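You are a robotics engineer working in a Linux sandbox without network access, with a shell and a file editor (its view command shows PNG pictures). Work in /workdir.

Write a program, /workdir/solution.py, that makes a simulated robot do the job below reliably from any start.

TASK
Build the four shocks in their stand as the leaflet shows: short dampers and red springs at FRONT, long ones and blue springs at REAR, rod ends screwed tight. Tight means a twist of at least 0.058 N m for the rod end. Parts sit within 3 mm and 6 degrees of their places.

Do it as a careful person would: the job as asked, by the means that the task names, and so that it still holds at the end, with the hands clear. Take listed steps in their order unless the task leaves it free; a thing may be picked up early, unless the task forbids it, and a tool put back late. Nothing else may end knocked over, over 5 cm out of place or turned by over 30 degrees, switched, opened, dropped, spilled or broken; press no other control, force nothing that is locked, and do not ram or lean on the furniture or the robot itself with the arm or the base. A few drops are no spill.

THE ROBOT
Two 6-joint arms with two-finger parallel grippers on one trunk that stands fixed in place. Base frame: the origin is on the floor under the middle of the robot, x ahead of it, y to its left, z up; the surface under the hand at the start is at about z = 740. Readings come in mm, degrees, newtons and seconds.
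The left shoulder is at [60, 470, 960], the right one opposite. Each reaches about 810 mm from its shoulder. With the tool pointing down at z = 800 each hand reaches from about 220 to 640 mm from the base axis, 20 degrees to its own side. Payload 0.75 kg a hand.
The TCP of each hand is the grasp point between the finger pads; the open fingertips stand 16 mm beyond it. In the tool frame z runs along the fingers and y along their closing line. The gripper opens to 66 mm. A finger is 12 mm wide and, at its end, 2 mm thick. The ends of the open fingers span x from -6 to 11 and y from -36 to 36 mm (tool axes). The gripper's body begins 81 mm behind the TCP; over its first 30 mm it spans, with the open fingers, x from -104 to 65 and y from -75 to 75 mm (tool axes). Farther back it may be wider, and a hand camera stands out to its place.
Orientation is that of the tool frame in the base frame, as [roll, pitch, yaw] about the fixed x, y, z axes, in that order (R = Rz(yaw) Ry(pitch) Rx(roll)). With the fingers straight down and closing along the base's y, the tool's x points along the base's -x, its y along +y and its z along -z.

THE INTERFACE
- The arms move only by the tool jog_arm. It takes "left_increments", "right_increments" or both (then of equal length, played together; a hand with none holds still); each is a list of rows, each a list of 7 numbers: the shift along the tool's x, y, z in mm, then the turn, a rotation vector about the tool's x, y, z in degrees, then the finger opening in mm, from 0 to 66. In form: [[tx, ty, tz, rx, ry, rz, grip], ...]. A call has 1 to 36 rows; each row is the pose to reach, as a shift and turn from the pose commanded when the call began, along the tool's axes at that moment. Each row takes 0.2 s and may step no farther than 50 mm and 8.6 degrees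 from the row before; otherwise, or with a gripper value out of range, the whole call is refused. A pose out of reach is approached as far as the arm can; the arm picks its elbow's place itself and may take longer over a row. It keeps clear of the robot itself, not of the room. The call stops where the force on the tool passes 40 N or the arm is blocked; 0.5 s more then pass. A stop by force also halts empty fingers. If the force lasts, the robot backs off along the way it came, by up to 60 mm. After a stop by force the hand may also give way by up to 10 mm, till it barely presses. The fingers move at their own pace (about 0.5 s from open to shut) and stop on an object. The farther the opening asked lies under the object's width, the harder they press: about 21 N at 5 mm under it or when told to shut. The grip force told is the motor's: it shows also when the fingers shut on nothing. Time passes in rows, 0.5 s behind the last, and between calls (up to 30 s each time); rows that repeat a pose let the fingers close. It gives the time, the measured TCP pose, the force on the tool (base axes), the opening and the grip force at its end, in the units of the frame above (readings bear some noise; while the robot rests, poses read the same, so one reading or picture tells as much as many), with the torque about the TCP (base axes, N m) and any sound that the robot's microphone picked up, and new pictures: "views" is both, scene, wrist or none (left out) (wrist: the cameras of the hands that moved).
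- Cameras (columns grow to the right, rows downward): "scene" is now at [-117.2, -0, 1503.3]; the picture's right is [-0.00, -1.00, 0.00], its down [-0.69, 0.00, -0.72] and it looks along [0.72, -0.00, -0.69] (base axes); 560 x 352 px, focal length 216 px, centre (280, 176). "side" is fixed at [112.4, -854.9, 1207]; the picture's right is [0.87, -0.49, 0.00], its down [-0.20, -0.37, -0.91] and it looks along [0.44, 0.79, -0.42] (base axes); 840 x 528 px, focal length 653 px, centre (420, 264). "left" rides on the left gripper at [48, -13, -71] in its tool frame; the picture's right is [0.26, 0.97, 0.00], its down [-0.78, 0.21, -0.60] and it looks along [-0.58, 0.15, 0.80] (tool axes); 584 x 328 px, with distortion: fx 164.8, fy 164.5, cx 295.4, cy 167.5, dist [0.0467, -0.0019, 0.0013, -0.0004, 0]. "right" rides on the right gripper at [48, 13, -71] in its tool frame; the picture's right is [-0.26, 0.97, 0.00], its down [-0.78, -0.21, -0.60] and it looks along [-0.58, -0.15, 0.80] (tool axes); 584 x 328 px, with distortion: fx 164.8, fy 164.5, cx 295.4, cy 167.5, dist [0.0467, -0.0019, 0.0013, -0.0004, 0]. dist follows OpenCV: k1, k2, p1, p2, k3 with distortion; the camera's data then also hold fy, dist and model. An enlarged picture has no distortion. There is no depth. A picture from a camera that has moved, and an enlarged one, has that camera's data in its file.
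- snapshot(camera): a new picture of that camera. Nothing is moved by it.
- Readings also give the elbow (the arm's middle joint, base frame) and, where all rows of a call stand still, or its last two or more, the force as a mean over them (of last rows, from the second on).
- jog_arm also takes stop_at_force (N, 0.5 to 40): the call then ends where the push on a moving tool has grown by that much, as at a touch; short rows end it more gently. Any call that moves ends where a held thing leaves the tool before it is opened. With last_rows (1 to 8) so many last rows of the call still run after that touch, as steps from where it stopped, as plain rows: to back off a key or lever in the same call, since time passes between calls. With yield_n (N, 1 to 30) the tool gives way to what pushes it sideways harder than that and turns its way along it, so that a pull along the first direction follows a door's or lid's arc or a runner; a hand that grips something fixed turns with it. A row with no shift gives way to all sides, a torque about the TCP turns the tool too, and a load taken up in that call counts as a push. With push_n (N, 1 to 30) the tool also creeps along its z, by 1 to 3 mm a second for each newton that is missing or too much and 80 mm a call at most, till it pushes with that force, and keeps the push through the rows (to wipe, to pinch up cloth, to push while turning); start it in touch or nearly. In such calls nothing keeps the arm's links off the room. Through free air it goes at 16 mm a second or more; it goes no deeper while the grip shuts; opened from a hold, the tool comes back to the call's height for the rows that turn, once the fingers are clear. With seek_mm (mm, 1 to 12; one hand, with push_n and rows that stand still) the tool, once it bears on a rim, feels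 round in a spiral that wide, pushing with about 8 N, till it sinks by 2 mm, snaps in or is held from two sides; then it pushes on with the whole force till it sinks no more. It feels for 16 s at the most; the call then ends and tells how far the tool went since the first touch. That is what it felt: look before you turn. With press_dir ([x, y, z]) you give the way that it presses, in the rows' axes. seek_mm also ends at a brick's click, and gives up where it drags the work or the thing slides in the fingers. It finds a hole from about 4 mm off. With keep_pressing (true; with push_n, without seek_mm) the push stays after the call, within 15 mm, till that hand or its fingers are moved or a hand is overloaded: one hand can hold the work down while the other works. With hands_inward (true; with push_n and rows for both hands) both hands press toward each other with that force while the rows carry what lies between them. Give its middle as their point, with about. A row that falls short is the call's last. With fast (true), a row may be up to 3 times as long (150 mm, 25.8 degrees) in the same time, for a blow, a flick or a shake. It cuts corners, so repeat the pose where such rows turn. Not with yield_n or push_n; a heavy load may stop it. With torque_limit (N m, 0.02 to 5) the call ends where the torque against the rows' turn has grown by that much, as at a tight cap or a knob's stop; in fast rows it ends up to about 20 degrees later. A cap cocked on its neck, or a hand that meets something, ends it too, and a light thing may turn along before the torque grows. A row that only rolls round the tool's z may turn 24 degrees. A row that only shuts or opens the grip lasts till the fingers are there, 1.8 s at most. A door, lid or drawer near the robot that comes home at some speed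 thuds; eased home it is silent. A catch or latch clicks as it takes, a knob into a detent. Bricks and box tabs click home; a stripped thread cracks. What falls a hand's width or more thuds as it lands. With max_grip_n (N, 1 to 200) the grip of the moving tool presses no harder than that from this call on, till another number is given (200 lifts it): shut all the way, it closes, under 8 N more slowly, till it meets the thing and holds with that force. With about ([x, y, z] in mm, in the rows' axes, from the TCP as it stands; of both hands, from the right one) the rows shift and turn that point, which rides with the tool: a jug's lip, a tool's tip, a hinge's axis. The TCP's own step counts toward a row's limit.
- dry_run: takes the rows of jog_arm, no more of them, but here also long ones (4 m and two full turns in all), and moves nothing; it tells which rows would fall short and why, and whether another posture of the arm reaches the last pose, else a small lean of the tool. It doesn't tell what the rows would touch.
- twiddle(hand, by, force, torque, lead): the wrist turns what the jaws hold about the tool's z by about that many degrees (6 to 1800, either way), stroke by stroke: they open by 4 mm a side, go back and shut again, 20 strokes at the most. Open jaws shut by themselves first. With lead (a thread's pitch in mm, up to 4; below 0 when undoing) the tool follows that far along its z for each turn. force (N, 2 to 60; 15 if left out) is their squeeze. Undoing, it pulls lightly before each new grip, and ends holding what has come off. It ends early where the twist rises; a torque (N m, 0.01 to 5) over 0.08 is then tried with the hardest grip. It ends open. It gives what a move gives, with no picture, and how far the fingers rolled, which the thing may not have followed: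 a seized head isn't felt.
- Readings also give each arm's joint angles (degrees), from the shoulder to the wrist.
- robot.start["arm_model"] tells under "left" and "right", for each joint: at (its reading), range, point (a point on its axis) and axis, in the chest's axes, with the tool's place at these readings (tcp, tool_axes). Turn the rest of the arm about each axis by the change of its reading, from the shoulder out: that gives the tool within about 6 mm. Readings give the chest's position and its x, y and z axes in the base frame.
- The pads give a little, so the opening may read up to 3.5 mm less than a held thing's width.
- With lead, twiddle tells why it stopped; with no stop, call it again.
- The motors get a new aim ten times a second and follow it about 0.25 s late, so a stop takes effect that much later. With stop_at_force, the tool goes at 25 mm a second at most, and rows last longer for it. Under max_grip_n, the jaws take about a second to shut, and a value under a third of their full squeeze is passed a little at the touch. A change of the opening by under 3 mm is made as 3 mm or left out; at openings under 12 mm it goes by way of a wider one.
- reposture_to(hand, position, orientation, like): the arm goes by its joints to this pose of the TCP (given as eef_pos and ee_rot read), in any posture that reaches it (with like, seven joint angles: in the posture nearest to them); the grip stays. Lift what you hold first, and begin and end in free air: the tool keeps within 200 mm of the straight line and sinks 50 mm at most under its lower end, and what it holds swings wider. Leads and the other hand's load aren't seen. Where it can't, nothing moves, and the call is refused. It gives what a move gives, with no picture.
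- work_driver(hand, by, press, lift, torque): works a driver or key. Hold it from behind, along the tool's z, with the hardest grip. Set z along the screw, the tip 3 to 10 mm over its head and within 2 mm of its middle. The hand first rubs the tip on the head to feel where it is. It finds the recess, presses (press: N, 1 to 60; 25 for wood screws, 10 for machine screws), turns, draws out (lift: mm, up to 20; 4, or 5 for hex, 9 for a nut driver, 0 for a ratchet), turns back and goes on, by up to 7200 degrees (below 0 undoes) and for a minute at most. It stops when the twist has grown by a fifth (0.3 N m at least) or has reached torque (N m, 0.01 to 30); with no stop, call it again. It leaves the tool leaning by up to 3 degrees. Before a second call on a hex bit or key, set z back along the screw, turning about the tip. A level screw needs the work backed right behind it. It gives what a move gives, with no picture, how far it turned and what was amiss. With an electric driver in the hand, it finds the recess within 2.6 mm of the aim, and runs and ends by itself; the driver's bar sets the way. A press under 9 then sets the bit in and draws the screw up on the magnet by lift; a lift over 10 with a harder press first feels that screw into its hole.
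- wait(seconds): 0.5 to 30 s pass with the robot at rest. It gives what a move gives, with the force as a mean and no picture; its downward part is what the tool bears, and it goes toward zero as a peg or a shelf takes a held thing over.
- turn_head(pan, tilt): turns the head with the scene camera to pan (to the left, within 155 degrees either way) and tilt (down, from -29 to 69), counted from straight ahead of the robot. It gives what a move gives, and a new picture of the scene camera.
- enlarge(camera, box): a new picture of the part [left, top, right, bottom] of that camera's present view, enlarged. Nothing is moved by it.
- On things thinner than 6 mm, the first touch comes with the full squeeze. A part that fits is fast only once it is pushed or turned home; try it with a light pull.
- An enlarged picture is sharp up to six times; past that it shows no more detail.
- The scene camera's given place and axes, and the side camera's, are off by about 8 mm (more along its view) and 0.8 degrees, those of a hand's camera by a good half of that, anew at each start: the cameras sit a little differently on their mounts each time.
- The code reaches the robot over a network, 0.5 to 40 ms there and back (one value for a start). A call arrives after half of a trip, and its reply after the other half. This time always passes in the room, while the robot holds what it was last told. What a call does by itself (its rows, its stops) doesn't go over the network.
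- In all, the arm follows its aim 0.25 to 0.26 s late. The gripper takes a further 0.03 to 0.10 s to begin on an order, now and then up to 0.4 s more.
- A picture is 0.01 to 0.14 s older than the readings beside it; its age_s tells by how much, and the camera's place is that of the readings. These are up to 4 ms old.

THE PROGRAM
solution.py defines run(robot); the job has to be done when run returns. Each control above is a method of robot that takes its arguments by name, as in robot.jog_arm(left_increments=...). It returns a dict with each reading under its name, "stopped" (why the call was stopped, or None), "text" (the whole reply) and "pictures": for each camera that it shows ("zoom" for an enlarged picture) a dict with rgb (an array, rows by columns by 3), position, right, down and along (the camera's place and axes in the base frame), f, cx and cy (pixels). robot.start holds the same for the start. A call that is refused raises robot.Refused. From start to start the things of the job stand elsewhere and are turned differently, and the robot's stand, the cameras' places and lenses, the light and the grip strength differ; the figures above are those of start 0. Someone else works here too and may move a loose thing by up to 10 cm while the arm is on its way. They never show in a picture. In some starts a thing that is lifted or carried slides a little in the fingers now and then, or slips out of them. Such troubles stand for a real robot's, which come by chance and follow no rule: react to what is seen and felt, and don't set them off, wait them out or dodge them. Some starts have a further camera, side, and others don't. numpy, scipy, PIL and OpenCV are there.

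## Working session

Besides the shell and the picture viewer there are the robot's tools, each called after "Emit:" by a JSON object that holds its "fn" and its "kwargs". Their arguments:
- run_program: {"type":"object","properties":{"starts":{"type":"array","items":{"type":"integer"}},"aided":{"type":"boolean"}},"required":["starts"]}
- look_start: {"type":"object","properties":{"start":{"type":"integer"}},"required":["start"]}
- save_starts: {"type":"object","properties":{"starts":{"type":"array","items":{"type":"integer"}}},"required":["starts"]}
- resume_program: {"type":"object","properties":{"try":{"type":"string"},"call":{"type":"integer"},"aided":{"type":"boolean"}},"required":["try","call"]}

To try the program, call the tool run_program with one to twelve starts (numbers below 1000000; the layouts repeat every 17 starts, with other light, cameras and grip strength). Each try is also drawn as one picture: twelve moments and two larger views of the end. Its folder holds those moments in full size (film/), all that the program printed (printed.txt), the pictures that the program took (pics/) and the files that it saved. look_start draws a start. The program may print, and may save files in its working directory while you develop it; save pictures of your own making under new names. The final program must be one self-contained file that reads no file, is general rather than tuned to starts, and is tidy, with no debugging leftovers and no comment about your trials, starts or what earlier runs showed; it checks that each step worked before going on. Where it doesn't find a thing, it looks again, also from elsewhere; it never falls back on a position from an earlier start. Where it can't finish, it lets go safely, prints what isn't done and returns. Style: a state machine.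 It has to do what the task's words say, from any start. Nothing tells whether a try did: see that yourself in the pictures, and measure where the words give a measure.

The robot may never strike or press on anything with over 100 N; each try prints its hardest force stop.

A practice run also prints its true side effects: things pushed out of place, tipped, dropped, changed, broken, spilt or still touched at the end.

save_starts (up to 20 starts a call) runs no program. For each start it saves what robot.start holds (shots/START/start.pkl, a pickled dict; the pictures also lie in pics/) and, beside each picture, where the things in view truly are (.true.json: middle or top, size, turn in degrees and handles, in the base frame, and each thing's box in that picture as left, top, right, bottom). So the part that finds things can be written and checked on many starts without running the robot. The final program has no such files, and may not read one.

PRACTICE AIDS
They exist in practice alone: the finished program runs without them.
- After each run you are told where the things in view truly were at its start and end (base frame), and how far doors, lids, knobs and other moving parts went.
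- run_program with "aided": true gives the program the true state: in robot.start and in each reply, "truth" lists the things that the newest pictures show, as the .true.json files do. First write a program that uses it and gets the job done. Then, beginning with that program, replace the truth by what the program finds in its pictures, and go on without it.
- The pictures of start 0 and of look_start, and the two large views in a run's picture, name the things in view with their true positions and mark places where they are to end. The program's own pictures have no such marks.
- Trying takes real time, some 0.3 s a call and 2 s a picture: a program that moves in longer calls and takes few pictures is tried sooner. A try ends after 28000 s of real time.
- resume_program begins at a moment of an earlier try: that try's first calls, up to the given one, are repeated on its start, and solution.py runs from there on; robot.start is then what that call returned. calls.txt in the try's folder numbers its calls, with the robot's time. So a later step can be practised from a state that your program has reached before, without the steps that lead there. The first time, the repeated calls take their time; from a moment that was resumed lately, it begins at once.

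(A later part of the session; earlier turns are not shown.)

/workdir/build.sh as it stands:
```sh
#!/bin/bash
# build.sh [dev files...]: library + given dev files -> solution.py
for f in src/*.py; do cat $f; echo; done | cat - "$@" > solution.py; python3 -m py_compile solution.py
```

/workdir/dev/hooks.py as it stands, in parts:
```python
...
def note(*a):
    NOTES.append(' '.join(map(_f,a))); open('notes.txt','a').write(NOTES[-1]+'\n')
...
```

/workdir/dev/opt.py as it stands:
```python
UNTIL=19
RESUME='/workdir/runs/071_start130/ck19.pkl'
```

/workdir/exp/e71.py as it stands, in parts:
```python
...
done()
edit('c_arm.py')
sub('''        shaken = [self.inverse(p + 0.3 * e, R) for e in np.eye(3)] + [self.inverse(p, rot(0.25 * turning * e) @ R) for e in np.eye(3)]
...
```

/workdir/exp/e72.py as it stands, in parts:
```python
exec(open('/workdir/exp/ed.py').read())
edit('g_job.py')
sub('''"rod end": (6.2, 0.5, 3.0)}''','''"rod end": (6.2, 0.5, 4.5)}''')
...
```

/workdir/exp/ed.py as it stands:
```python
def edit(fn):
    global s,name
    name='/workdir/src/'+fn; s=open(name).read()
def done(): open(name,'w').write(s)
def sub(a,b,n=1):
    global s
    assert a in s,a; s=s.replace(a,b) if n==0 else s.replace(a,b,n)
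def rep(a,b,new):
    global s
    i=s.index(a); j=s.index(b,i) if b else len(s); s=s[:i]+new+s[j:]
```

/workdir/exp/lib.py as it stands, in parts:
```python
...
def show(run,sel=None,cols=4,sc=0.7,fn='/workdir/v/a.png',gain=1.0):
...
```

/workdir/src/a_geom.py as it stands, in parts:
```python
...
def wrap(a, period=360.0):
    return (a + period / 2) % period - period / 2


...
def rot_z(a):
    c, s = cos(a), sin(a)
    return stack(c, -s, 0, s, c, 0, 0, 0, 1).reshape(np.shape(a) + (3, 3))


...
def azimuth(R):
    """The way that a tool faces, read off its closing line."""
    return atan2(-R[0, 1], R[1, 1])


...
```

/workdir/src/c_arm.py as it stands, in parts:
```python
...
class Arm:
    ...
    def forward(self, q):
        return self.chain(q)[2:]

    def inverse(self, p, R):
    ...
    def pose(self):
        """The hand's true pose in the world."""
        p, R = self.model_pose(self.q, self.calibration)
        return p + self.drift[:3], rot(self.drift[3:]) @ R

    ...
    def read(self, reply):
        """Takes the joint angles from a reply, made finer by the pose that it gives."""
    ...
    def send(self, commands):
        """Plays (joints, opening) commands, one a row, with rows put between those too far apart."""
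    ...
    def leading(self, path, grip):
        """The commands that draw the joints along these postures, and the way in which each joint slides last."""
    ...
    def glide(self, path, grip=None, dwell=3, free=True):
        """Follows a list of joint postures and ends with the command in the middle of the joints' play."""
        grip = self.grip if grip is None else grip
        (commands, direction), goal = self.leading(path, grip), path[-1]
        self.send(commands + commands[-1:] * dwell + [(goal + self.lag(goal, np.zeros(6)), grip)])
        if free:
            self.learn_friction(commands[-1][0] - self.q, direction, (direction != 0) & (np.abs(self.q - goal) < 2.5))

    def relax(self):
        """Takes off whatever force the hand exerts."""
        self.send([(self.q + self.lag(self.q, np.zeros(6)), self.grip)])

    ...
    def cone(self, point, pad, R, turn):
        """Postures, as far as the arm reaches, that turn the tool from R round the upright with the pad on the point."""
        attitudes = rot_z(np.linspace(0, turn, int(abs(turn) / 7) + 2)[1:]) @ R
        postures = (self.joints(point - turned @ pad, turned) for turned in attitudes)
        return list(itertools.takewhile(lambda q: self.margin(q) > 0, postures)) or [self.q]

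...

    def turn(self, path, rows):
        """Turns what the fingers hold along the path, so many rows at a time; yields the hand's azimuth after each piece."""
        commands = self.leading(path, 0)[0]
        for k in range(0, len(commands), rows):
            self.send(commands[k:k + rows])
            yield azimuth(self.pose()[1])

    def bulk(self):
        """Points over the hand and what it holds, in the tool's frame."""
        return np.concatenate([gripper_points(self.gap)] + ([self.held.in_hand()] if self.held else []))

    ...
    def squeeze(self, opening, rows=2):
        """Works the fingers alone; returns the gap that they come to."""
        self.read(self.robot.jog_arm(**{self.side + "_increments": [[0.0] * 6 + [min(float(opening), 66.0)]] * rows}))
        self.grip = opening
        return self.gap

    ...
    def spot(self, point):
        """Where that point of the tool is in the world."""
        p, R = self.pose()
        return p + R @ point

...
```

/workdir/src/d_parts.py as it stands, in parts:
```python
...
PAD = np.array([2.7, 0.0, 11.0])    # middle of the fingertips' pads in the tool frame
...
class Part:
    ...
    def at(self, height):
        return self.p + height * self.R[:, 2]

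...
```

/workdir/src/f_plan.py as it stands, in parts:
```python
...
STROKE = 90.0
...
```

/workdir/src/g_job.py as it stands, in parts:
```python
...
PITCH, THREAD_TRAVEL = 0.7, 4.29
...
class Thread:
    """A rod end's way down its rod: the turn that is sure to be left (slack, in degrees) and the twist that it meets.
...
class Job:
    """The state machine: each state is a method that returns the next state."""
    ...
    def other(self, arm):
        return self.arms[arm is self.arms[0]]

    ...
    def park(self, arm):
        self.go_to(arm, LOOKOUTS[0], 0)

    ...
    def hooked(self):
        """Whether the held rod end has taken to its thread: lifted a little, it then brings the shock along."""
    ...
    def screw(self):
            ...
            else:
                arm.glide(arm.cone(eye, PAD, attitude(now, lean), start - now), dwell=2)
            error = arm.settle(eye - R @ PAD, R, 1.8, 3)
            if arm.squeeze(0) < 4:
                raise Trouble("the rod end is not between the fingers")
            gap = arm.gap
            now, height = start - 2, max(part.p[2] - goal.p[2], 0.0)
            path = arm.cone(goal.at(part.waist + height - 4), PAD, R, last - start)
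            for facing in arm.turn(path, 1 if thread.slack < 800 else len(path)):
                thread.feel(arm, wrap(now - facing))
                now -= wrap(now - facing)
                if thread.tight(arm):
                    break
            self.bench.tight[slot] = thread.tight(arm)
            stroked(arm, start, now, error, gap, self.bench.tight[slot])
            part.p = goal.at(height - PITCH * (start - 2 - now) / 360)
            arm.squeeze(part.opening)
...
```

```bash
cd /workdir && ls runs | tail -8; cat runs/076*/notes.txt | cut -c1-200 | tail -50
```

```text
071_start133
071_start134
071_start135
072_start130
073_start130
074_start130
075_start130
076_start130
HOP 19 e(419,-70) L -60/35>0/35#0 c2 @1550
sight 1.00 1.0 (-0.0,0.0,-0.3) (0.0,-0.0,-0.5)
reach 3.2
grip 12.6
carried 12.6
watch 82.5 260.0 10.1 0.00
 guide 0.93 (-0.4,-0.1,-0.2)
 guide 0.94 (-0.4,-0.4,-0.0)
gauge 0.70 0.92 (-2.6,-1.8,0.1) (-3.4,0.1,4.9)
wide 0.48
depth 1.9 17:(-0.5,0.2,2.0)(1.6,1.1,-1.9)
first (-0.3,-1.8,-0.4) 12.6
S 0 1 0 7.8 max (1.3,1.9,1.6) end (-0.2,-1.4,-0.8) model err (1.0,0.3,-0.4) bias (0.0,0.0,0.0)
    (0.5,0.8,0.6,1.1,1.3,1.1,1.0,0.9,1.2,0.7,1.0,0.3,0.3,-0.2) (-0.7,-1.0,-1.1,-0.7,-0.7,-0.9,-1.4,-0.9,-1.5,-1.6,-1.7,-1.6,-1.9,-1.4) (-1.4,-1.4,-1.4,-1.6,-1.4,-1.4,-1.4,-0.8,-1.1,-0.9,-0.8,-0.7,-0.8
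S 1 1 0 12.6 max (1.4,4.2,3.0) end (-0.0,-3.2,2.8) model err (0.6,0.5,-0.2) bias (0.0,0.0,0.0)
    (1.0,1.1,1.4,1.0,0.9,1.3,1.2,0.5,0.9,0.7,0.0,0.0,-0.2,-0.0) (-1.3,-1.6,-2.3,-2.1,-2.8,-2.9,-3.1,-3.6,-4.1,-4.2,-3.9,-3.3,-3.1,-3.2) (2.8,2.8,2.8,2.7,2.6,2.6,2.8,2.9,2.8,3.0,2.7,2.8,2.8,2.8)
S 2 1 0.50 6.9 max (1.2,1.3,3.2) end (-1.1,-0.0,3.1) model err (0.8,0.2,-0.5) bias (-2.3,5.1,-8.0)
S 3 1 0.50 12.6 max (0.6,1.3,1.0) end (0.4,0.1,0.9) model err (0.7,0.2,-0.5) bias (-1.8,3.0,-6.1)
S 4 1 0.80 6.9 max (1.0,1.2,2.0) end (-0.7,0.1,2.0) model err (0.8,-0.0,-0.4) bias (-1.7,5.0,-8.0)
S 5 1 0.80 12.6 max (1.3,1.4,2.4) end (0.1,-0.0,2.0) model err (0.7,0.2,-0.5) bias (-4.1,2.7,-8.0)
S 6 3 0.70 7.2 max (1.0,1.0,0.6) end (-0.3,-0.2,0.6) model err (0.7,0.2,-0.4) bias (-1.3,2.0,-1.6)
S 7 3 0.70 12.6 max (0.5,1.2,0.6) end (0.0,0.3,-0.0) model err (0.7,0.3,-0.5) bias (-0.0,2.3,0.0)
S 8 1 0 7.2 max (1.8,2.0,0.6) end (1.1,-1.1,0.6) model err (0.9,0.2,-0.4) bias (0.0,0.0,0.0)
S 9 1 0 12.6 max (0.8,2.4,0.6) end (-0.1,-2.3,-0.1) model err (0.7,0.4,-0.6) bias (0.0,0.0,0.0)
S 10 1 0.50 7.2 max (1.0,1.1,1.3) end (-0.2,-0.7,1.3) model err (0.7,0.0,-0.6) bias (-2.4,2.1,-5.4)
S 11 1 0.50 12.6 max (0.7,1.0,0.7) end (-0.7,0.0,0.6) model err (0.7,-0.1,-0.6) bias (-1.2,2.9,-3.0)
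S 12 1 0.80 7.5 max (0.7,0.7,1.2) end (-0.0,0.1,-0.6) model err (0.8,0.3,-0.3) bias (-1.2,1.7,0.0)
S 13 1 0.80 12.6 max (1.2,1.0,0.6) end (-0.1,-0.1,0.5) model err (0.7,0.1,-0.4) bias (-1.3,3.0,-3.5)
S 14 3 0.70 7.2 max (1.1,0.8,0.7) end (-0.0,-0.5,0.7) model err (0.7,0.0,-0.3) bias (-1.6,1.8,-1.5)
S 15 3 0.70 12.6 max (1.0,1.1,0.6) end (-0.5,0.4,0.6) model err (0.7,0.3,-0.4) bias (-0.5,1.8,-0.9)
S 16 1 0.60 7.2 max (1.6,1.3,1.6) end (-0.9,-0.7,1.6) model err (0.5,0.1,-0.3) bias (-2.6,3.9,-8.0)
S 17 1 0.60 12.6 max (0.6,0.8,0.5) end (-0.1,0.1,-0.2) model err (0.7,0.3,-0.5) bias (0.5,2.5,0.0)
S 18 1 0.60 7.5 max (0.7,0.7,0.3) end (-0.4,-0.1,0.3) model err (0.5,0.3,-0.5) bias (-1.3,1.8,-0.8)
S 19 1 0.60 12.6 max (0.6,1.0,0.3) end (0.1,-0.1,0.3) model err (0.6,0.3,-0.5) bias (-0.0,2.4,-1.0)
S 20 1 0.60 7.2 max (0.9,0.5,0.6) end (0.0,-0.3,0.6) model err (0.7,0.2,-0.4) bias (-1.3,1.7,-2.7)
S 21 1 0.60 12.6 max (0.7,1.3,1.0) end (-0.3,-0.2,-0.5) model err (0.6,0.0,-0.3) bias (0.8,2.6,0.0)
S 22 1 0.60 7.2 max (0.8,1.2,0.9) end (-0.3,-0.3,0.9) model err (0.7,0.3,-0.5) bias (-1.6,2.3,-4.1)
screwed 23 -10.5 9 7 1 0 -1 -3 0 1 -1 -3 1 6 5 5 7 4 5 2 5 6 14 10 
   2>-90 e1.1 g8.1/7.8 t-8,-8,-7,-5,-6,-6,-5,-7,-5,-1,-1,-3,-2,-3 | 2>-90 e1.4 g12.9/12.6 t-5,-1,0,2,-3,1,2,4,0,1,-1,-1,1,3 | 2>-90 e1.6 g6.9/6.9 t-7,-2,-7,-5,3,-2,1,-6,-1,-2,2,4,-1,-4 | 2>-90 e0.9 g1
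watch 37.5 260.0 10.1 0.00
seated 1.00 0.88 (-0.2,-0.6,0.3) 0.31
cupoff 0.89 0.68
```

```bash
cd /workdir && python3 - <<'EOF'
exec(open('/workdir/exp/ed.py').read())
edit('c_arm.py')
rep('    def turn(self, path, rows):','    def bulk(self):','''    def turn(self, path, rows, point):
        """Turns what the fingers hold along the path, so many rows at a time; yields the hand's azimuth after each piece.

        Between the pieces the commands are steered so that the pads keep to the upright through the point.
        """
        poses, bias = [self.forward(q) for q, _ in self.leading(path, 0)[0]], np.zeros(3)
        for k in range(0, len(poses), rows):
            self.send([(self.inverse(p + bias, R), 0) for p, R in poses[k:k + rows]])
            bias = np.clip(bias + 0.6 * (point - self.spot(PAD)) * [1, 1, 0], -7, 7)
            yield azimuth(self.pose()[1])

''')
done()
edit('g_job.py')
sub('arm.turn(path, 1 if thread.slack < 800 else len(path)):','arm.turn(path, 1 if thread.slack < 800 else 3, goal.p):')
done()
EOF
grep -n "def turn" -A12 src/c_arm.py | head -16; cat exp/ed.py
cat > dev/t77.py <<'EOF'
_st=Job.start_thread
def _s(self):
    note('force hooked before', self.hooked())
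    nxt=_st.__wrapped__(self) if hasattr(_st,'__wrapped__') else None
    return nxt
def _start(self):
    arm, part, grasp, goal, slot = self.hop[1:6]
    note('force hooked before', self.hooked())
    arm.relax()
    self.park(self.other(arm))
    eye, pad = goal.at(part.waist + THREAD_TRAVEL), part.seat[0] + part.waist * part.seat[1][:, 2]
    R = arm.pose()[1]
    arm.glide(arm.cone(eye - 5 * Z, pad, R, wrap(azimuth(goal.R @ grasp) - azimuth(R)) - STROKE), dwell=1, free=False)
    self.threads[slot] = Thread(Thread().slack - wrap(azimuth(R) - azimuth(arm.pose()[1])))
    offset = arm.spot(pad) - eye
    note("first", offset, arm.gap)
    note('force hooked after', self.hooked())
    part.p, part.R = goal.p + THREAD_TRAVEL * Z, rot_z(azimuth(arm.pose()[1]))
    self.bench.shocks[slot].append(part)
    arm.squeeze(part.opening)
    arm.held = None
    return self.screw
_start.__name__='start_thread'
Job.start_thread=_start
EOF
./build.sh dev/hooks.py dev/opt.py dev/t77.py
```

```text
340:    def turn(self, path, rows, point):
341-        """Turns what the fingers hold along the path, so many rows at a time; yields the hand's azimuth after each piece.
342-
343-        Between the pieces the commands are steered so that the pads keep to the upright through the point.
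344-        """
345-        poses, bias = [self.forward(q) for q, _ in self.leading(path, 0)[0]], np.zeros(3)
346-        for k in range(0, len(poses), rows):
347-            self.send([(self.inverse(p + bias, R), 0) for p, R in poses[k:k + rows]])
348-            bias = np.clip(bias + 0.6 * (point - self.spot(PAD)) * [1, 1, 0], -7, 7)
349-            yield azimuth(self.pose()[1])
350-
351-    def bulk(self):
352-        """Points over the hand and what it holds, in the tool's frame."""
def edit(fn):
    global s,name
    name='/workdir/src/'+fn; s=open(name).read()
def done(): open(name,'w').write(s)
def sub(a,b,n=1):
    global s
    assert a in s,a; s=s.replace(a,b) if n==0 else s.replace(a,b,n)
def rep(a,b,new):
    global s
    i=s.index(a); j=s.index(b,i) if b else len(s); s=s[:i]+new+s[j:]
```

Emit:
{"fn": "resume_program", "kwargs": {"try": "071_start130", "call": 1550}}

```text
start 130: the program ran to its end; ended at 2393 s after 400 calls; force stops 0; side effects: none; picture: runs/077_start130/film.png
truly, at the start (base frame, mm): short damper middle [614.0, 229.0, 801.0], turned -116.0 degrees; red spring middle [397.0, 123.0, 769.0], turned -67.0 degrees; spring cup middle [607.0, -5.0, 747.0], turned 79.0 degrees; short damper middle [642.0, 321.0, 801.0], turned -109.0 degrees; red spring middle [456.0, 287.0, 769.0], turned -18.0 degrees; spring cup middle [552.0, -263.0, 747.0], turned 71.0 degrees; long damper middle [628.0, 275.0, 809.0], turned -102.0 degrees; blue spring middle [362.0, 68.0, 777.0], turned 1.0 degrees; spring cup middle [581.0, -151.0, 747.0], turned -105.0 degrees; long damper middle [599.0, 183.0, 809.0], turned -95.0 degrees; blue spring middle [432.0, 200.0, 777.0], turned 113.0 degrees; spring cup middle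 [355.0, -157.0, 747.0], turned -175.0 degrees; rod end middle [561.0, -217.0, 745.0], turned 158.0 degrees; rod end middle [459.0, -273.0, 766.0], turned -81.0 degrees; rod end middle [467.0, -314.0, 766.0], turned -71.0 degrees; rod end middle [475.0, -355.0, 766.0], turned -61.0 degrees
truly, at the end (base frame, mm): short damper middle [505.0, -22.0, 805.0], turned -90.0 degrees; red spring middle [505.0, 34.0, 814.0], turned 64.0 degrees; spring cup middle [505.0, 34.0, 846.0], turned 124.0 degrees; short damper middle [505.0, 34.0, 805.0], turned -90.0 degrees; red spring middle [505.0, -22.0, 814.0], turned 122.0 degrees; spring cup middle [505.0, -134.0, 862.0], turned 78.0 degrees; long damper middle [505.0, -78.0, 813.0], turned -94.0 degrees; blue spring middle [504.0, -78.0, 822.0], turned -38.0 degrees; spring cup middle [505.0, -22.0, 846.0], turned 180.0 degrees; long damper middle [505.0, -134.0, 813.0], turned -94.0 degrees; blue spring middle [505.0, -134.0, 822.0], turned 60.0 degrees; spring cup middle [505.0, -78.0, 862.0], turned 107.0 degrees; rod end middle [561.0, -217.0, 745.0], turned 158.0 degrees; rod end middle [505.0, -134.0, 881.0], turned -55.0 degrees; rod end middle [505.0, 34.0, 865.0], turned 41.0 degrees; rod end middle [505.0, -78.0, 881.0], turned -54.0 degrees
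Not done: shock 2 from the front lacks its rod end.
hops 19 calls 1950 256 s cpu 9 mem 151 [] [] []
```

```bash
cd /workdir && cat runs/077*/notes.txt | cut -c1-300 | tail -30; cat exp/lib.py | head -40
```

```text
HOP 19 e(419,-70) L -60/35>0/35#0 c2 @1550
sight 1.0 1.0 (-0.0,-0.1,-0.3) (0.0,-0.0,-0.7)
reach 2.0
grip 12.6
carried 12.6
watch 82.5 260.0 10.1 0.00
 guide 0.90 (-0.4,-0.1,-0.2)
 guide 0.94 (-0.5,-0.4,-0.0)
gauge 0.78 0.97 (-2.3,-1.4,-0.0) (-1.5,0.7,6.9)
wide 0.25
depth 2.2 17:(-0.1,-0.3,2.4)(1.4,0.6,-2.2)
hooked 0.94 (1.1,-0.4,9.6) (-0.3,0.4,9.9)
force hooked before True
first (-0.7,-1.8,-0.6) 12.3
hooked 0.88 (-0.4,-2.1,7.8) (0.3,-1.8,7.9)
force hooked after True
screwed 23 -10.3 0 1 1 -1 -2 -1 -2 -2 -1 -2 0 0 6 4 3 1 2 2 7 8 10 19 
   2>-90 e1.5 g7.2/6.9 t-5,-1,-3,2,-1 | 2>-90 e1.2 g12.6/12.6 t-3,0,-1,0,2 | 2>-90 e0.8 g7.2/7.2 t-6,-6,-5,-2,-6 | 2>-90 e0.4 g12.6/12.6 t-5,-3,-1,-1,3 | 2>-89 e1.1 g6.9/6.9 t-6,-4,-4,-1,-7 | 3>-90 e0.5 g12.6/12.6 t2,-1,1,-2,3 | 2>-90 e0.7 g7.2/7.2 t-10,-5,-6,-2,-6 | 2>-90 e0.9 g12.9/12.6 t0,-6,-1,0
watch 67.5 200.0 9.8 0.00
seated 0.96 0.94 (0.1,-0.6,-0.0) 0.20
cupoff 0.90 0.25
import glob,json,sys,pickle,os
import numpy as np
from PIL import Image
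np.set_printoptions(precision=2,suppress=True,linewidth=200)
exec(''.join(open(f).read() for f in sorted(glob.glob('/workdir/src/*.py'))))
exec(open('/workdir/dev/hooks.py').read().replace("open('notes.txt','a').write(NOTES[-1]+'\\n')",'print(NOTES[-1])').replace('precision=1','precision=2'))
def loadpic(f):
    p=json.load(open(f[:-4]+'.json')); p['rgb']=np.array(Image.open(f).convert('RGB')); return p
def save(ims,fn='/workdir/v/a.png',cols=2):
    ims=[np.clip(i if i.ndim==3 else np.dstack([i]*3),0,255).astype(np.uint8) for i in ims]
    h=max(i.shape[0] for i in ims); w=max(i.shape[1] for i in ims); M=np.zeros((h*((len(ims)+cols-1)//cols),w*cols,3),np.uint8)
    for k,i in enumerate(ims): M[k//cols*h:k//cols*h+i.shape[0],k%cols*w:k%cols*w+i.shape[1]]=i
    Image.fromarray(M).save(fn)
def undump(d):
    if d['rgb'].ndim==1: d=dict(d,rgb=cv2.imdecode(d['rgb'],1),blocked=cv2.imdecode(d['blocked'],0))
    v=View.__new__(View); v.__dict__.update(d); v.rgb=v.rgb.astype(np.float32); v.maps={}
    v.blocked=(255*(d['blocked']>.5)).astype(np.uint8) if 'blocked' in d else np.zeros(v.rgb.shape[:2],np.uint8)
    if v.rgb.shape[1]>600: v.rgb=v.rgb.astype(np.uint8)
    if 'demand' not in d: v.demand=0.62 if v.rgb.shape[1]>600 else 0.25
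    if 'mat' not in d: v.mat=np.array([125,152,122.])
    return v
def label(im,t):
    im=np.clip(im,0,255).astype(np.uint8).copy(); cv2.putText(im,t,(3,14),0,0.45,(255,255,0),1); return im
def rectify(v,foot,axis,w,z0,z1,s=12,gain=1.0):
    side=unit(np.cross(foot+axis*(z0+z1)/2-v.p,axis)); us=np.arange(-w,w,1/s); zs=np.arange(z1,z0,-1/s)
    I=np.clip(255*(np.clip(sample(v.rgb,v.project(foot+us[None,:,None]*side+zs[:,None,None]*axis)),0,255)/255)**gain,0,255).astype(np.uint8).copy()
    for z in range(int(z0)+1,int(z1)):
        r=int((z1-z)*s); cv2.line(I,(0,r),(16 if z%5==0 else 7,r),(255,255,0))
        if z%5==0: cv2.putText(I,str(z),(18,r+4),0,.4,(255,255,0)); I[r,45::6]=(255,0,0)
    for u in range(-int(w),int(w)):
        c=int((u+w)*s); cv2.line(I,(c,0),(c,16 if u%5==0 else 7),(255,255,0))
        if u%5==0: I[::6,c]=(255,0,0)
    return I
def topview(v,c,hx,hy,z,s=4,step=10):
    xs=np.arange(c[0]+hx,c[0]-hx,-1/s); ys=np.arange(c[1]+hy,c[1]-hy,-1/s)
    I=np.clip(sample(v.rgb,v.project(stack(xs[:,None],ys[None],z))),0,255).astype(np.uint8).copy()
    for x in range(int(c[0]-hx)//step*step+step,int(c[0]+hx),step): r=int((c[0]+hx-x)*s); I[r,30::5]=(255,255,0); cv2.putText(I,str(x),(0,r+4),0,.35,(255,255,0))
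    for y in range(int(c[1]-hy)//step*step+step,int(c[1]+hy),step): r=int((c[1]+hy-y)*s); I[14::5,r]=(255,255,0); cv2.putText(I,str(y),(r-10,10),0,.3,(255,255,0))
    return I
def overlay(v,shape,p,R,t='',flip=True):
```

```bash
cd /workdir && python3 - <<'EOF'
exec(open('exp/lib.py').read())
show('077_start130',['h19_hooked'],2,1.0)
EOF
```

```text
(no output)
```

View /workdir/v/a.png

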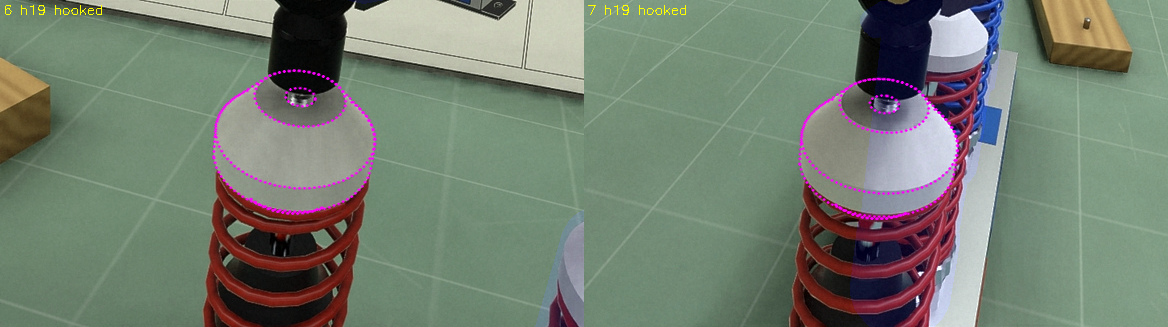

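```bash
cd /workdir && printf "UNTIL=999\n" > dev/opt.py; ./build.sh dev/hooks.py dev/opt.py; cp -r src keep/src078
```

```text
(no output)
```

Emit:
{"fn": "run_program", "kwargs": {"starts": [144,145,146,147,148,149,150,151]}}

```text
start 144: the program ran to its end; ended at 3222 s after 2713 calls; force stops 0; side effects: none; picture: runs/078_start144/film.png
truly, at the start (base frame, mm): short damper middle [575.0, 283.0, 801.0], turned -110.0 degrees; red spring middle [498.0, 290.0, 769.0], turned -73.0 degrees; spring cup middle [291.0, -203.0, 747.0], turned -137.0 degrees; short damper middle [594.0, 377.0, 801.0], turned -103.0 degrees; red spring middle [438.0, 369.0, 769.0], turned -56.0 degrees; spring cup middle [536.0, -354.0, 747.0], turned -136.0 degrees; long damper middle [585.0, 330.0, 809.0], turned -96.0 degrees; blue spring middle [385.0, 242.0, 777.0], turned 131.0 degrees; spring cup middle [476.0, -359.0, 747.0], turned 169.0 degrees; long damper middle [566.0, 235.0, 809.0], turned -89.0 degrees; blue spring middle [454.0, 240.0, 777.0], turned 118.0 degrees; spring cup middle [575.0, 25.0, 747.0], turned 7.0 degrees; rod end middle [567.0, -134.0, 766.0], turned -140.0 degrees; rod end middle [542.0, -167.0, 766.0], turned -130.0 degrees; rod end middle [516.0, -200.0, 766.0], turned -120.0 degrees; rod end middle [608.0, -350.0, 745.0], turned -116.0 degrees
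truly, at the end (base frame, mm): short damper middle [505.0, 78.0, 805.0], turned -94.0 degrees; red spring middle [505.0, 135.0, 814.0], turned -14.0 degrees; spring cup middle [505.0, 78.0, 846.0], turned -130.0 degrees; short damper middle [505.0, 134.0, 805.0], turned -91.0 degrees; red spring middle [505.0, 78.0, 814.0], turned 52.0 degrees; spring cup middle [505.0, -34.0, 862.0], turned -158.0 degrees; long damper middle [505.0, 22.0, 813.0], turned -94.0 degrees; blue spring middle [504.0, -34.0, 822.0], turned -93.0 degrees; spring cup middle [505.0, 134.0, 846.0], turned -74.0 degrees; long damper middle [505.0, -34.0, 813.0], turned -94.0 degrees; blue spring middle [505.0, 22.0, 822.0], turned 120.0 degrees; spring cup middle [505.0, 22.0, 862.0], turned -48.0 degrees; rod end middle [505.0, 78.0, 865.0], turned -163.0 degrees; rod end middle [505.0, -34.0, 881.0], turned -79.0 degrees; rod end middle [505.0, 22.0, 881.0], turned -67.0 degrees; rod end middle [505.0, 134.0, 865.0], turned -127.0 degrees
hops 22 calls 2713 1745 s cpu 112 mem 313 [] [] []

start 145: the program ran to its end; ended at 3108 s after 2740 calls; force stops 0; side effects: none; picture: runs/078_start145/film.png
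truly, at the start (base frame, mm): short damper middle [577.0, 307.0, 801.0], turned -107.0 degrees; red spring middle [596.0, 176.0, 769.0], turned -132.0 degrees; spring cup middle [611.0, -16.0, 747.0], turned 43.0 degrees; short damper middle [591.0, 402.0, 801.0], turned -100.0 degrees; red spring middle [474.0, 404.0, 769.0], turned 18.0 degrees; spring cup middle [406.0, 73.0, 747.0], turned 103.0 degrees; long damper middle [584.0, 355.0, 809.0], turned -93.0 degrees; blue spring middle [598.0, 119.0, 777.0], turned -96.0 degrees; spring cup middle [353.0, -209.0, 747.0], turned 39.0 degrees; long damper middle [570.0, 260.0, 809.0], turned -86.0 degrees; blue spring middle [443.0, 345.0, 777.0], turned 141.0 degrees; spring cup middle [499.0, -317.0, 747.0], turned 11.0 degrees; rod end middle [576.0, -97.0, 745.0], turned -165.0 degrees; rod end middle [643.0, -217.0, 766.0], turned -111.0 degrees; rod end middle [629.0, -257.0, 766.0], turned -101.0 degrees; rod end middle [604.0, -301.0, 759.0], turned -152.0 degrees
truly, at the end (base frame, mm): short damper middle [505.0, 78.0, 805.0], turned -93.0 degrees; red spring middle [505.0, 78.0, 814.0], turned -89.0 degrees; spring cup middle [505.0, 22.0, 862.0], turned 148.0 degrees; short damper middle [505.0, 134.0, 805.0], turned -93.0 degrees; red spring middle [505.0, 134.0, 814.0], turned 21.0 degrees; spring cup middle [505.0, -34.0, 862.0], turned 88.0 degrees; long damper middle [505.0, 22.0, 813.0], turned -94.0 degrees; blue spring middle [505.0, 22.0, 822.0], turned -86.0 degrees; spring cup middle [505.0, 78.0, 846.0], turned -90.0 degrees; long damper middle [505.0, -34.0, 813.0], turned -94.0 degrees; blue spring middle [506.0, -34.0, 822.0], turned -74.0 degrees; spring cup middle [505.0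, 134.0, 846.0], turned 12.0 degrees; rod end middle [505.0, 134.0, 865.0], turned -154.0 degrees; rod end middle [505.0, 22.0, 881.0], turned -78.0 degrees; rod end middle [505.0, -34.0, 881.0], turned -79.0 degrees; rod end middle [505.0, 78.0, 865.0], turned -168.0 degrees
hops 23 calls 2740 1675 s cpu 118 mem 362 [] [] []

start 146: the program ran to its end; ended at 3323 s after 2850 calls; force stops 0; side effects: none; picture: runs/078_start146/film.png
truly, at the start (base frame, mm): short damper middle [594.0, 217.0, 801.0], turned -91.0 degrees; red spring middle [412.0, 276.0, 769.0], turned -96.0 degrees; spring cup middle [394.0, -22.0, 747.0], turned 95.0 degrees; short damper middle [581.0, 312.0, 801.0], turned -84.0 degrees; red spring middle [416.0, 445.0, 769.0], turned -14.0 degrees; spring cup middle [308.0, -237.0, 747.0], turned -71.0 degrees; long damper middle [588.0, 265.0, 809.0], turned -77.0 degrees; blue spring middle [426.0, 213.0, 777.0], turned 160.0 degrees; spring cup middle [303.0, 38.0, 747.0], turned -56.0 degrees; long damper middle [601.0, 170.0, 809.0], turned -70.0 degrees; blue spring middle [546.0, 392.0, 777.0], turned 151.0 degrees; spring cup middle [739.0, -298.0, 747.0], turned -151.0 degrees; rod end middle [458.0, -152.0, 766.0], turned -91.0 degrees; rod end middle [460.0, -202.0, 759.0], turned 90.0 degrees; rod end middle [474.0, -235.0, 766.0], turned -71.0 degrees; rod end middle [581.0, -326.0, 745.0], turned 44.0 degrees
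truly, at the end (base frame, mm): short damper middle [505.0, 78.0, 805.0], turned -93.0 degrees; red spring middle [505.0, 78.0, 814.0], turned -116.0 degrees; spring cup middle [505.0, 78.0, 846.0], turned 122.0 degrees; short damper middle [505.0, 134.0, 805.0], turned -94.0 degrees; red spring middle [505.0, 134.0, 814.0], turned -38.0 degrees; spring cup middle [505.0, 22.0, 862.0], turned 126.0 degrees; long damper middle [505.0, -34.0, 813.0], turned -90.0 degrees; blue spring middle [504.0, -34.0, 822.0], turned 71.0 degrees; spring cup middle [505.0, -34.0, 862.0], turned -81.0 degrees; long damper middle [505.0, 22.0, 813.0], turned -94.0 degrees; blue spring middle [504.0, 22.0, 822.0], turned 66.0 degrees; spring cup middle [505.0, 134.0, 846.0], turned -99.0 degrees; rod end middle [505.0, -34.0, 881.0], turned -47.0 degrees; rod end middle [505.0, 22.0, 881.0], turned 10.0 degrees; rod end middle [505.0, 78.0, 865.0], turned 44.0 degrees; rod end middle [505.0, 134.0, 865.0], turned -131.0 degrees
hops 24 calls 2850 1781 s cpu 135 mem 310 [] [] []

start 147: the program ran to its end; ended at 3260 s after 2787 calls; force stops 0; side effects: none; picture: runs/078_start147/film.png
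truly, at the start (base frame, mm): short damper middle [614.0, 229.0, 801.0], turned -116.0 degrees; red spring middle [397.0, 123.0, 769.0], turned -67.0 degrees; spring cup middle [607.0, -5.0, 747.0], turned 79.0 degrees; short damper middle [642.0, 321.0, 801.0], turned -109.0 degrees; red spring middle [456.0, 287.0, 769.0], turned -18.0 degrees; spring cup middle [552.0, -263.0, 747.0], turned 71.0 degrees; long damper middle [628.0, 275.0, 809.0], turned -102.0 degrees; blue spring middle [362.0, 68.0, 777.0], turned 1.0 degrees; spring cup middle [581.0, -151.0, 747.0], turned -105.0 degrees; long damper middle [599.0, 183.0, 809.0], turned -95.0 degrees; blue spring middle [432.0, 200.0, 777.0], turned 113.0 degrees; spring cup middle [355.0, -157.0, 747.0], turned -175.0 degrees; rod end middle [561.0, -216.0, 745.0], turned 158.0 degrees; rod end middle [459.0, -272.0, 766.0], turned -81.0 degrees; rod end middle [467.0, -314.0, 766.0], turned -71.0 degrees; rod end middle [475.0, -355.0, 766.0], turned -61.0 degrees
truly, at the end (base frame, mm): short damper middle [505.0, -22.0, 805.0], turned -94.0 degrees; red spring middle [505.0, 34.0, 814.0], turned -10.0 degrees; spring cup middle [505.0, 34.0, 846.0], turned 174.0 degrees; short damper middle [505.0, 34.0, 805.0], turned -94.0 degrees; red spring middle [505.0, -22.0, 814.0], turned 130.0 degrees; spring cup middle [505.0, -134.0, 862.0], turned 88.0 degrees; long damper middle [505.0, -78.0, 813.0], turned -94.0 degrees; blue spring middle [505.0, -78.0, 822.0], turned -47.0 degrees; spring cup middle [505.0, -22.0, 846.0], turned -142.0 degrees; long damper middle [505.0, -134.0, 813.0], turned -94.0 degrees; blue spring middle [504.0, -134.0, 822.0], turned 59.0 degrees; spring cup middle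 [505.0, -78.0, 862.0], turned 111.0 degrees; rod end middle [505.0, -22.0, 865.0], turned -73.0 degrees; rod end middle [505.0, -134.0, 881.0], turned -75.0 degrees; rod end middle [505.0, 34.0, 865.0], turned 16.0 degrees; rod end middle [505.0, -78.0, 881.0], turned 100.0 degrees
hops 23 calls 2787 1740 s cpu 123 mem 312 [] [] []

start 148: the program ran to its end; ended at 3282 s after 2762 calls; force stops 0; side effects: none; picture: runs/078_start148/film.png
truly, at the start (base frame, mm): short damper middle [568.0, 147.0, 801.0], turned -97.0 degrees; red spring middle [466.0, 200.0, 769.0], turned 94.0 degrees; spring cup middle [369.0, -395.0, 747.0], turned -72.0 degrees; short damper middle [564.0, 243.0, 801.0], turned -90.0 degrees; red spring middle [567.0, 418.0, 769.0], turned 130.0 degrees; spring cup middle [399.0, 3.0, 747.0], turned -110.0 degrees; long damper middle [566.0, 195.0, 809.0], turned -83.0 degrees; blue spring middle [348.0, 76.0, 777.0], turned 47.0 degrees; spring cup middle [498.0, -188.0, 747.0], turned 66.0 degrees; long damper middle [569.0, 100.0, 809.0], turned -76.0 degrees; blue spring middle [514.0, 329.0, 777.0], turned 152.0 degrees; spring cup middle [417.0, -321.0, 747.0], turned -69.0 degrees; rod end middle [586.0, -163.0, 745.0], turned -162.0 degrees; rod end middle [593.0, -242.0, 766.0], turned -94.0 degrees; rod end middle [575.0, -294.0, 759.0], turned -6.0 degrees; rod end middle [562.0, -367.0, 745.0], turned 19.0 degrees
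truly, at the end (base frame, mm): short damper middle [505.0, 84.0, 805.0], turned -93.0 degrees; red spring middle [505.0, 29.0, 814.0], turned -144.0 degrees; spring cup middle [505.0, 28.0, 846.0], turned 124.0 degrees; short damper middle [505.0, 28.0, 805.0], turned -94.0 degrees; red spring middle [505.0, 84.0, 814.0], turned 90.0 degrees; spring cup middle [505.0, 84.0, 846.0], turned -87.0 degrees; long damper middle [505.0, -84.0, 813.0], turned -93.0 degrees; blue spring middle [505.0, -85.0, 822.0], turned 43.0 degrees; spring cup middle [505.0, -84.0, 862.0], turned 41.0 degrees; long damper middle [505.0, -28.0, 813.0], turned -94.0 degrees; blue spring middle [505.0, -28.0, 822.0], turned -102.0 degrees; spring cup middle [505.0, -28.0, 862.0], turned -162.0 degrees; rod end middle [505.0, -28.0, 881.0], turned 107.0 degrees; rod end middle [505.0, -84.0, 881.0], turned -78.0 degrees; rod end middle [505.0, 84.0, 865.0], turned -162.0 degrees; rod end middle [505.0, 28.0, 865.0], turned 18.0 degrees
Trouble in pick: something is in the way of the rod end.
hops 24 calls 2762 1763 s cpu 146 mem 313 ['pick something is in the way of the rod end'] [] []

start 149: the program ran to its end; ended at 3082 s after 2521 calls; force stops 0; side effects: none; picture: runs/078_start149/film.png
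truly, at the start (base frame, mm): short damper middle [618.0, 170.0, 801.0], turned -90.0 degrees; red spring middle [460.0, 184.0, 769.0], turned -67.0 degrees; spring cup middle [595.0, -106.0, 747.0], turned -141.0 degrees; short damper middle [602.0, 265.0, 801.0], turned -83.0 degrees; red spring middle [503.0, 386.0, 769.0], turned -2.0 degrees; spring cup middle [613.0, -50.0, 747.0], turned 101.0 degrees; long damper middle [610.0, 217.0, 809.0], turned -76.0 degrees; blue spring middle [400.0, 124.0, 777.0], turned 80.0 degrees; spring cup middle [371.0, -222.0, 747.0], turned 12.0 degrees; long damper middle [626.0, 123.0, 809.0], turned -69.0 degrees; blue spring middle [380.0, 322.0, 777.0], turned 102.0 degrees; spring cup middle [645.0, -302.0, 747.0], turned 177.0 degrees; rod end middle [527.0, -253.0, 766.0], turned -110.0 degrees; rod end middle [521.0, -295.0, 766.0], turned -100.0 degrees; rod end middle [472.0, -347.0, 747.0], turned 51.0 degrees; rod end middle [510.0, -378.0, 766.0], turned -80.0 degrees
truly, at the end (base frame, mm): short damper middle [505.0, 84.0, 805.0], turned -94.0 degrees; red spring middle [505.0, 84.0, 814.0], turned -20.0 degrees; spring cup middle [505.0, 28.0, 846.0], turned -143.0 degrees; short damper middle [505.0, 28.0, 805.0], turned -94.0 degrees; red spring middle [506.0, 28.0, 814.0], turned 155.0 degrees; spring cup middle [505.0, -84.0, 862.0], turned 54.0 degrees; long damper middle [505.0, -84.0, 813.0], turned -94.0 degrees; blue spring middle [504.0, -28.0, 822.0], turned 35.0 degrees; spring cup middle [505.0, 84.0, 846.0], turned -170.0 degrees; long damper middle [505.0, -28.0, 813.0], turned -94.0 degrees; blue spring middle [505.0, -83.0, 822.0], turned 176.0 degrees; spring cup middle [505.0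, -28.0, 862.0], turned 176.0 degrees; rod end middle [505.0, -28.0, 881.0], turned -48.0 degrees; rod end middle [505.0, -84.0, 881.0], turned -62.0 degrees; rod end middle [505.0, 28.0, 865.0], turned -163.0 degrees; rod end middle [505.0, 84.0, 865.0], turned 10.0 degrees
hops 21 calls 2521 1599 s cpu 105 mem 310 [] [] []

start 150: the program ran to its end; ended at 3205 s after 2728 calls; force stops 0; side effects: none; picture: runs/078_start150/film.png
truly, at the start (base frame, mm): short damper middle [606.0, 223.0, 801.0], turned -102.0 degrees; red spring middle [405.0, 235.0, 769.0], turned -50.0 degrees; spring cup middle [441.0, -3.0, 747.0], turned 111.0 degrees; short damper middle [611.0, 319.0, 801.0], turned -95.0 degrees; red spring middle [541.0, 408.0, 769.0], turned -47.0 degrees; spring cup middle [368.0, 30.0, 747.0], turned 40.0 degrees; long damper middle [609.0, 271.0, 809.0], turned -88.0 degrees; blue spring middle [528.0, 207.0, 777.0], turned 27.0 degrees; spring cup middle [614.0, -118.0, 747.0], turned -18.0 degrees; long damper middle [603.0, 176.0, 809.0], turned -81.0 degrees; blue spring middle [349.0, 176.0, 777.0], turned 84.0 degrees; spring cup middle [405.0, -244.0, 747.0], turned -101.0 degrees; rod end middle [535.0, -191.0, 766.0], turned -118.0 degrees; rod end middle [536.0, -237.0, 759.0], turned -170.0 degrees; rod end middle [512.0, -272.0, 766.0], turned -98.0 degrees; rod end middle [591.0, -396.0, 745.0], turned 81.0 degrees
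truly, at the end (base frame, mm): short damper middle [505.0, 28.0, 805.0], turned -90.0 degrees; red spring middle [505.0, 27.0, 814.0], turned 132.0 degrees; spring cup middle [505.0, -84.0, 862.0], turned 99.0 degrees; short damper middle [505.0, 84.0, 805.0], turned -93.0 degrees; red spring middle [505.0, 84.0, 814.0], turned -96.0 degrees; spring cup middle [505.0, 84.0, 846.0], turned 50.0 degrees; long damper middle [505.0, -28.0, 813.0], turned -94.0 degrees; blue spring middle [505.0, -84.0, 822.0], turned 101.0 degrees; spring cup middle [505.0, -28.0, 862.0], turned -31.0 degrees; long damper middle [505.0, -84.0, 813.0], turned -94.0 degrees; blue spring middle [505.0, -28.0, 822.0], turned 0.0 degrees; spring cup middle [505.0, 28.0, 846.0], turned 71.0 degrees; rod end middle [505.0, 84.0, 865.0], turned 50.0 degrees; rod end middle [505.0, -28.0, 881.0], turned 112.0 degrees; rod end middle [505.0, -84.0, 881.0], turned -55.0 degrees; rod end middle [505.0, 28.0, 865.0], turned 45.0 degrees
hops 25 calls 2728 1745 s cpu 123 mem 313 [] [] []

start 151: the program ran to its end; ended at 2990 s after 2598 calls; force stops 0; side effects: none; picture: runs/078_start151/film.png
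truly, at the start (base frame, mm): short damper middle [569.0, 220.0, 801.0], turned -111.0 degrees; red spring middle [445.0, 241.0, 769.0], turned -101.0 degrees; spring cup middle [574.0, -54.0, 747.0], turned 89.0 degrees; short damper middle [589.0, 314.0, 801.0], turned -104.0 degrees; red spring middle [480.0, 347.0, 769.0], turned -9.0 degrees; spring cup middle [435.0, -255.0, 747.0], turned -145.0 degrees; long damper middle [579.0, 267.0, 809.0], turned -97.0 degrees; blue spring middle [348.0, 80.0, 777.0], turned 37.0 degrees; spring cup middle [481.0, -306.0, 747.0], turned -163.0 degrees; long damper middle [558.0, 173.0, 809.0], turned -90.0 degrees; blue spring middle [409.0, 158.0, 777.0], turned 114.0 degrees; spring cup middle [363.0, -373.0, 747.0], turned -34.0 degrees; rod end middle [570.0, -168.0, 745.0], turned 71.0 degrees; rod end middle [588.0, -321.0, 766.0], turned -94.0 degrees; rod end middle [587.0, -363.0, 766.0], turned -84.0 degrees; rod end middle [586.0, -405.0, 766.0], turned -74.0 degrees
truly, at the end (base frame, mm): short damper middle [505.0, 34.0, 805.0], turned -94.0 degrees; red spring middle [505.0, 34.0, 814.0], turned -39.0 degrees; spring cup middle [505.0, -78.0, 862.0], turned 84.0 degrees; short damper middle [505.0, -22.0, 805.0], turned -93.0 degrees; red spring middle [505.0, -22.0, 814.0], turned 116.0 degrees; spring cup middle [505.0, -22.0, 846.0], turned -36.0 degrees; long damper middle [505.0, -78.0, 813.0], turned -94.0 degrees; blue spring middle [505.0, -78.0, 822.0], turned -4.0 degrees; spring cup middle [505.0, -134.0, 862.0], turned -106.0 degrees; long damper middle [505.0, -134.0, 813.0], turned -94.0 degrees; blue spring middle [505.0, -134.0, 822.0], turned 168.0 degrees; spring cup middle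 [505.0, 34.0, 846.0], turned 136.0 degrees; rod end middle [505.0, 34.0, 865.0], turned 10.0 degrees; rod end middle [505.0, -78.0, 881.0], turned -88.0 degrees; rod end middle [505.0, -134.0, 881.0], turned -56.0 degrees; rod end middle [505.0, -22.0, 865.0], turned -47.0 degrees
Trouble in pick: the rod end is not where it was.
hops 22 calls 2598 1577 s cpu 102 mem 307 ['pick the rod end is not where it was'] [] []
```

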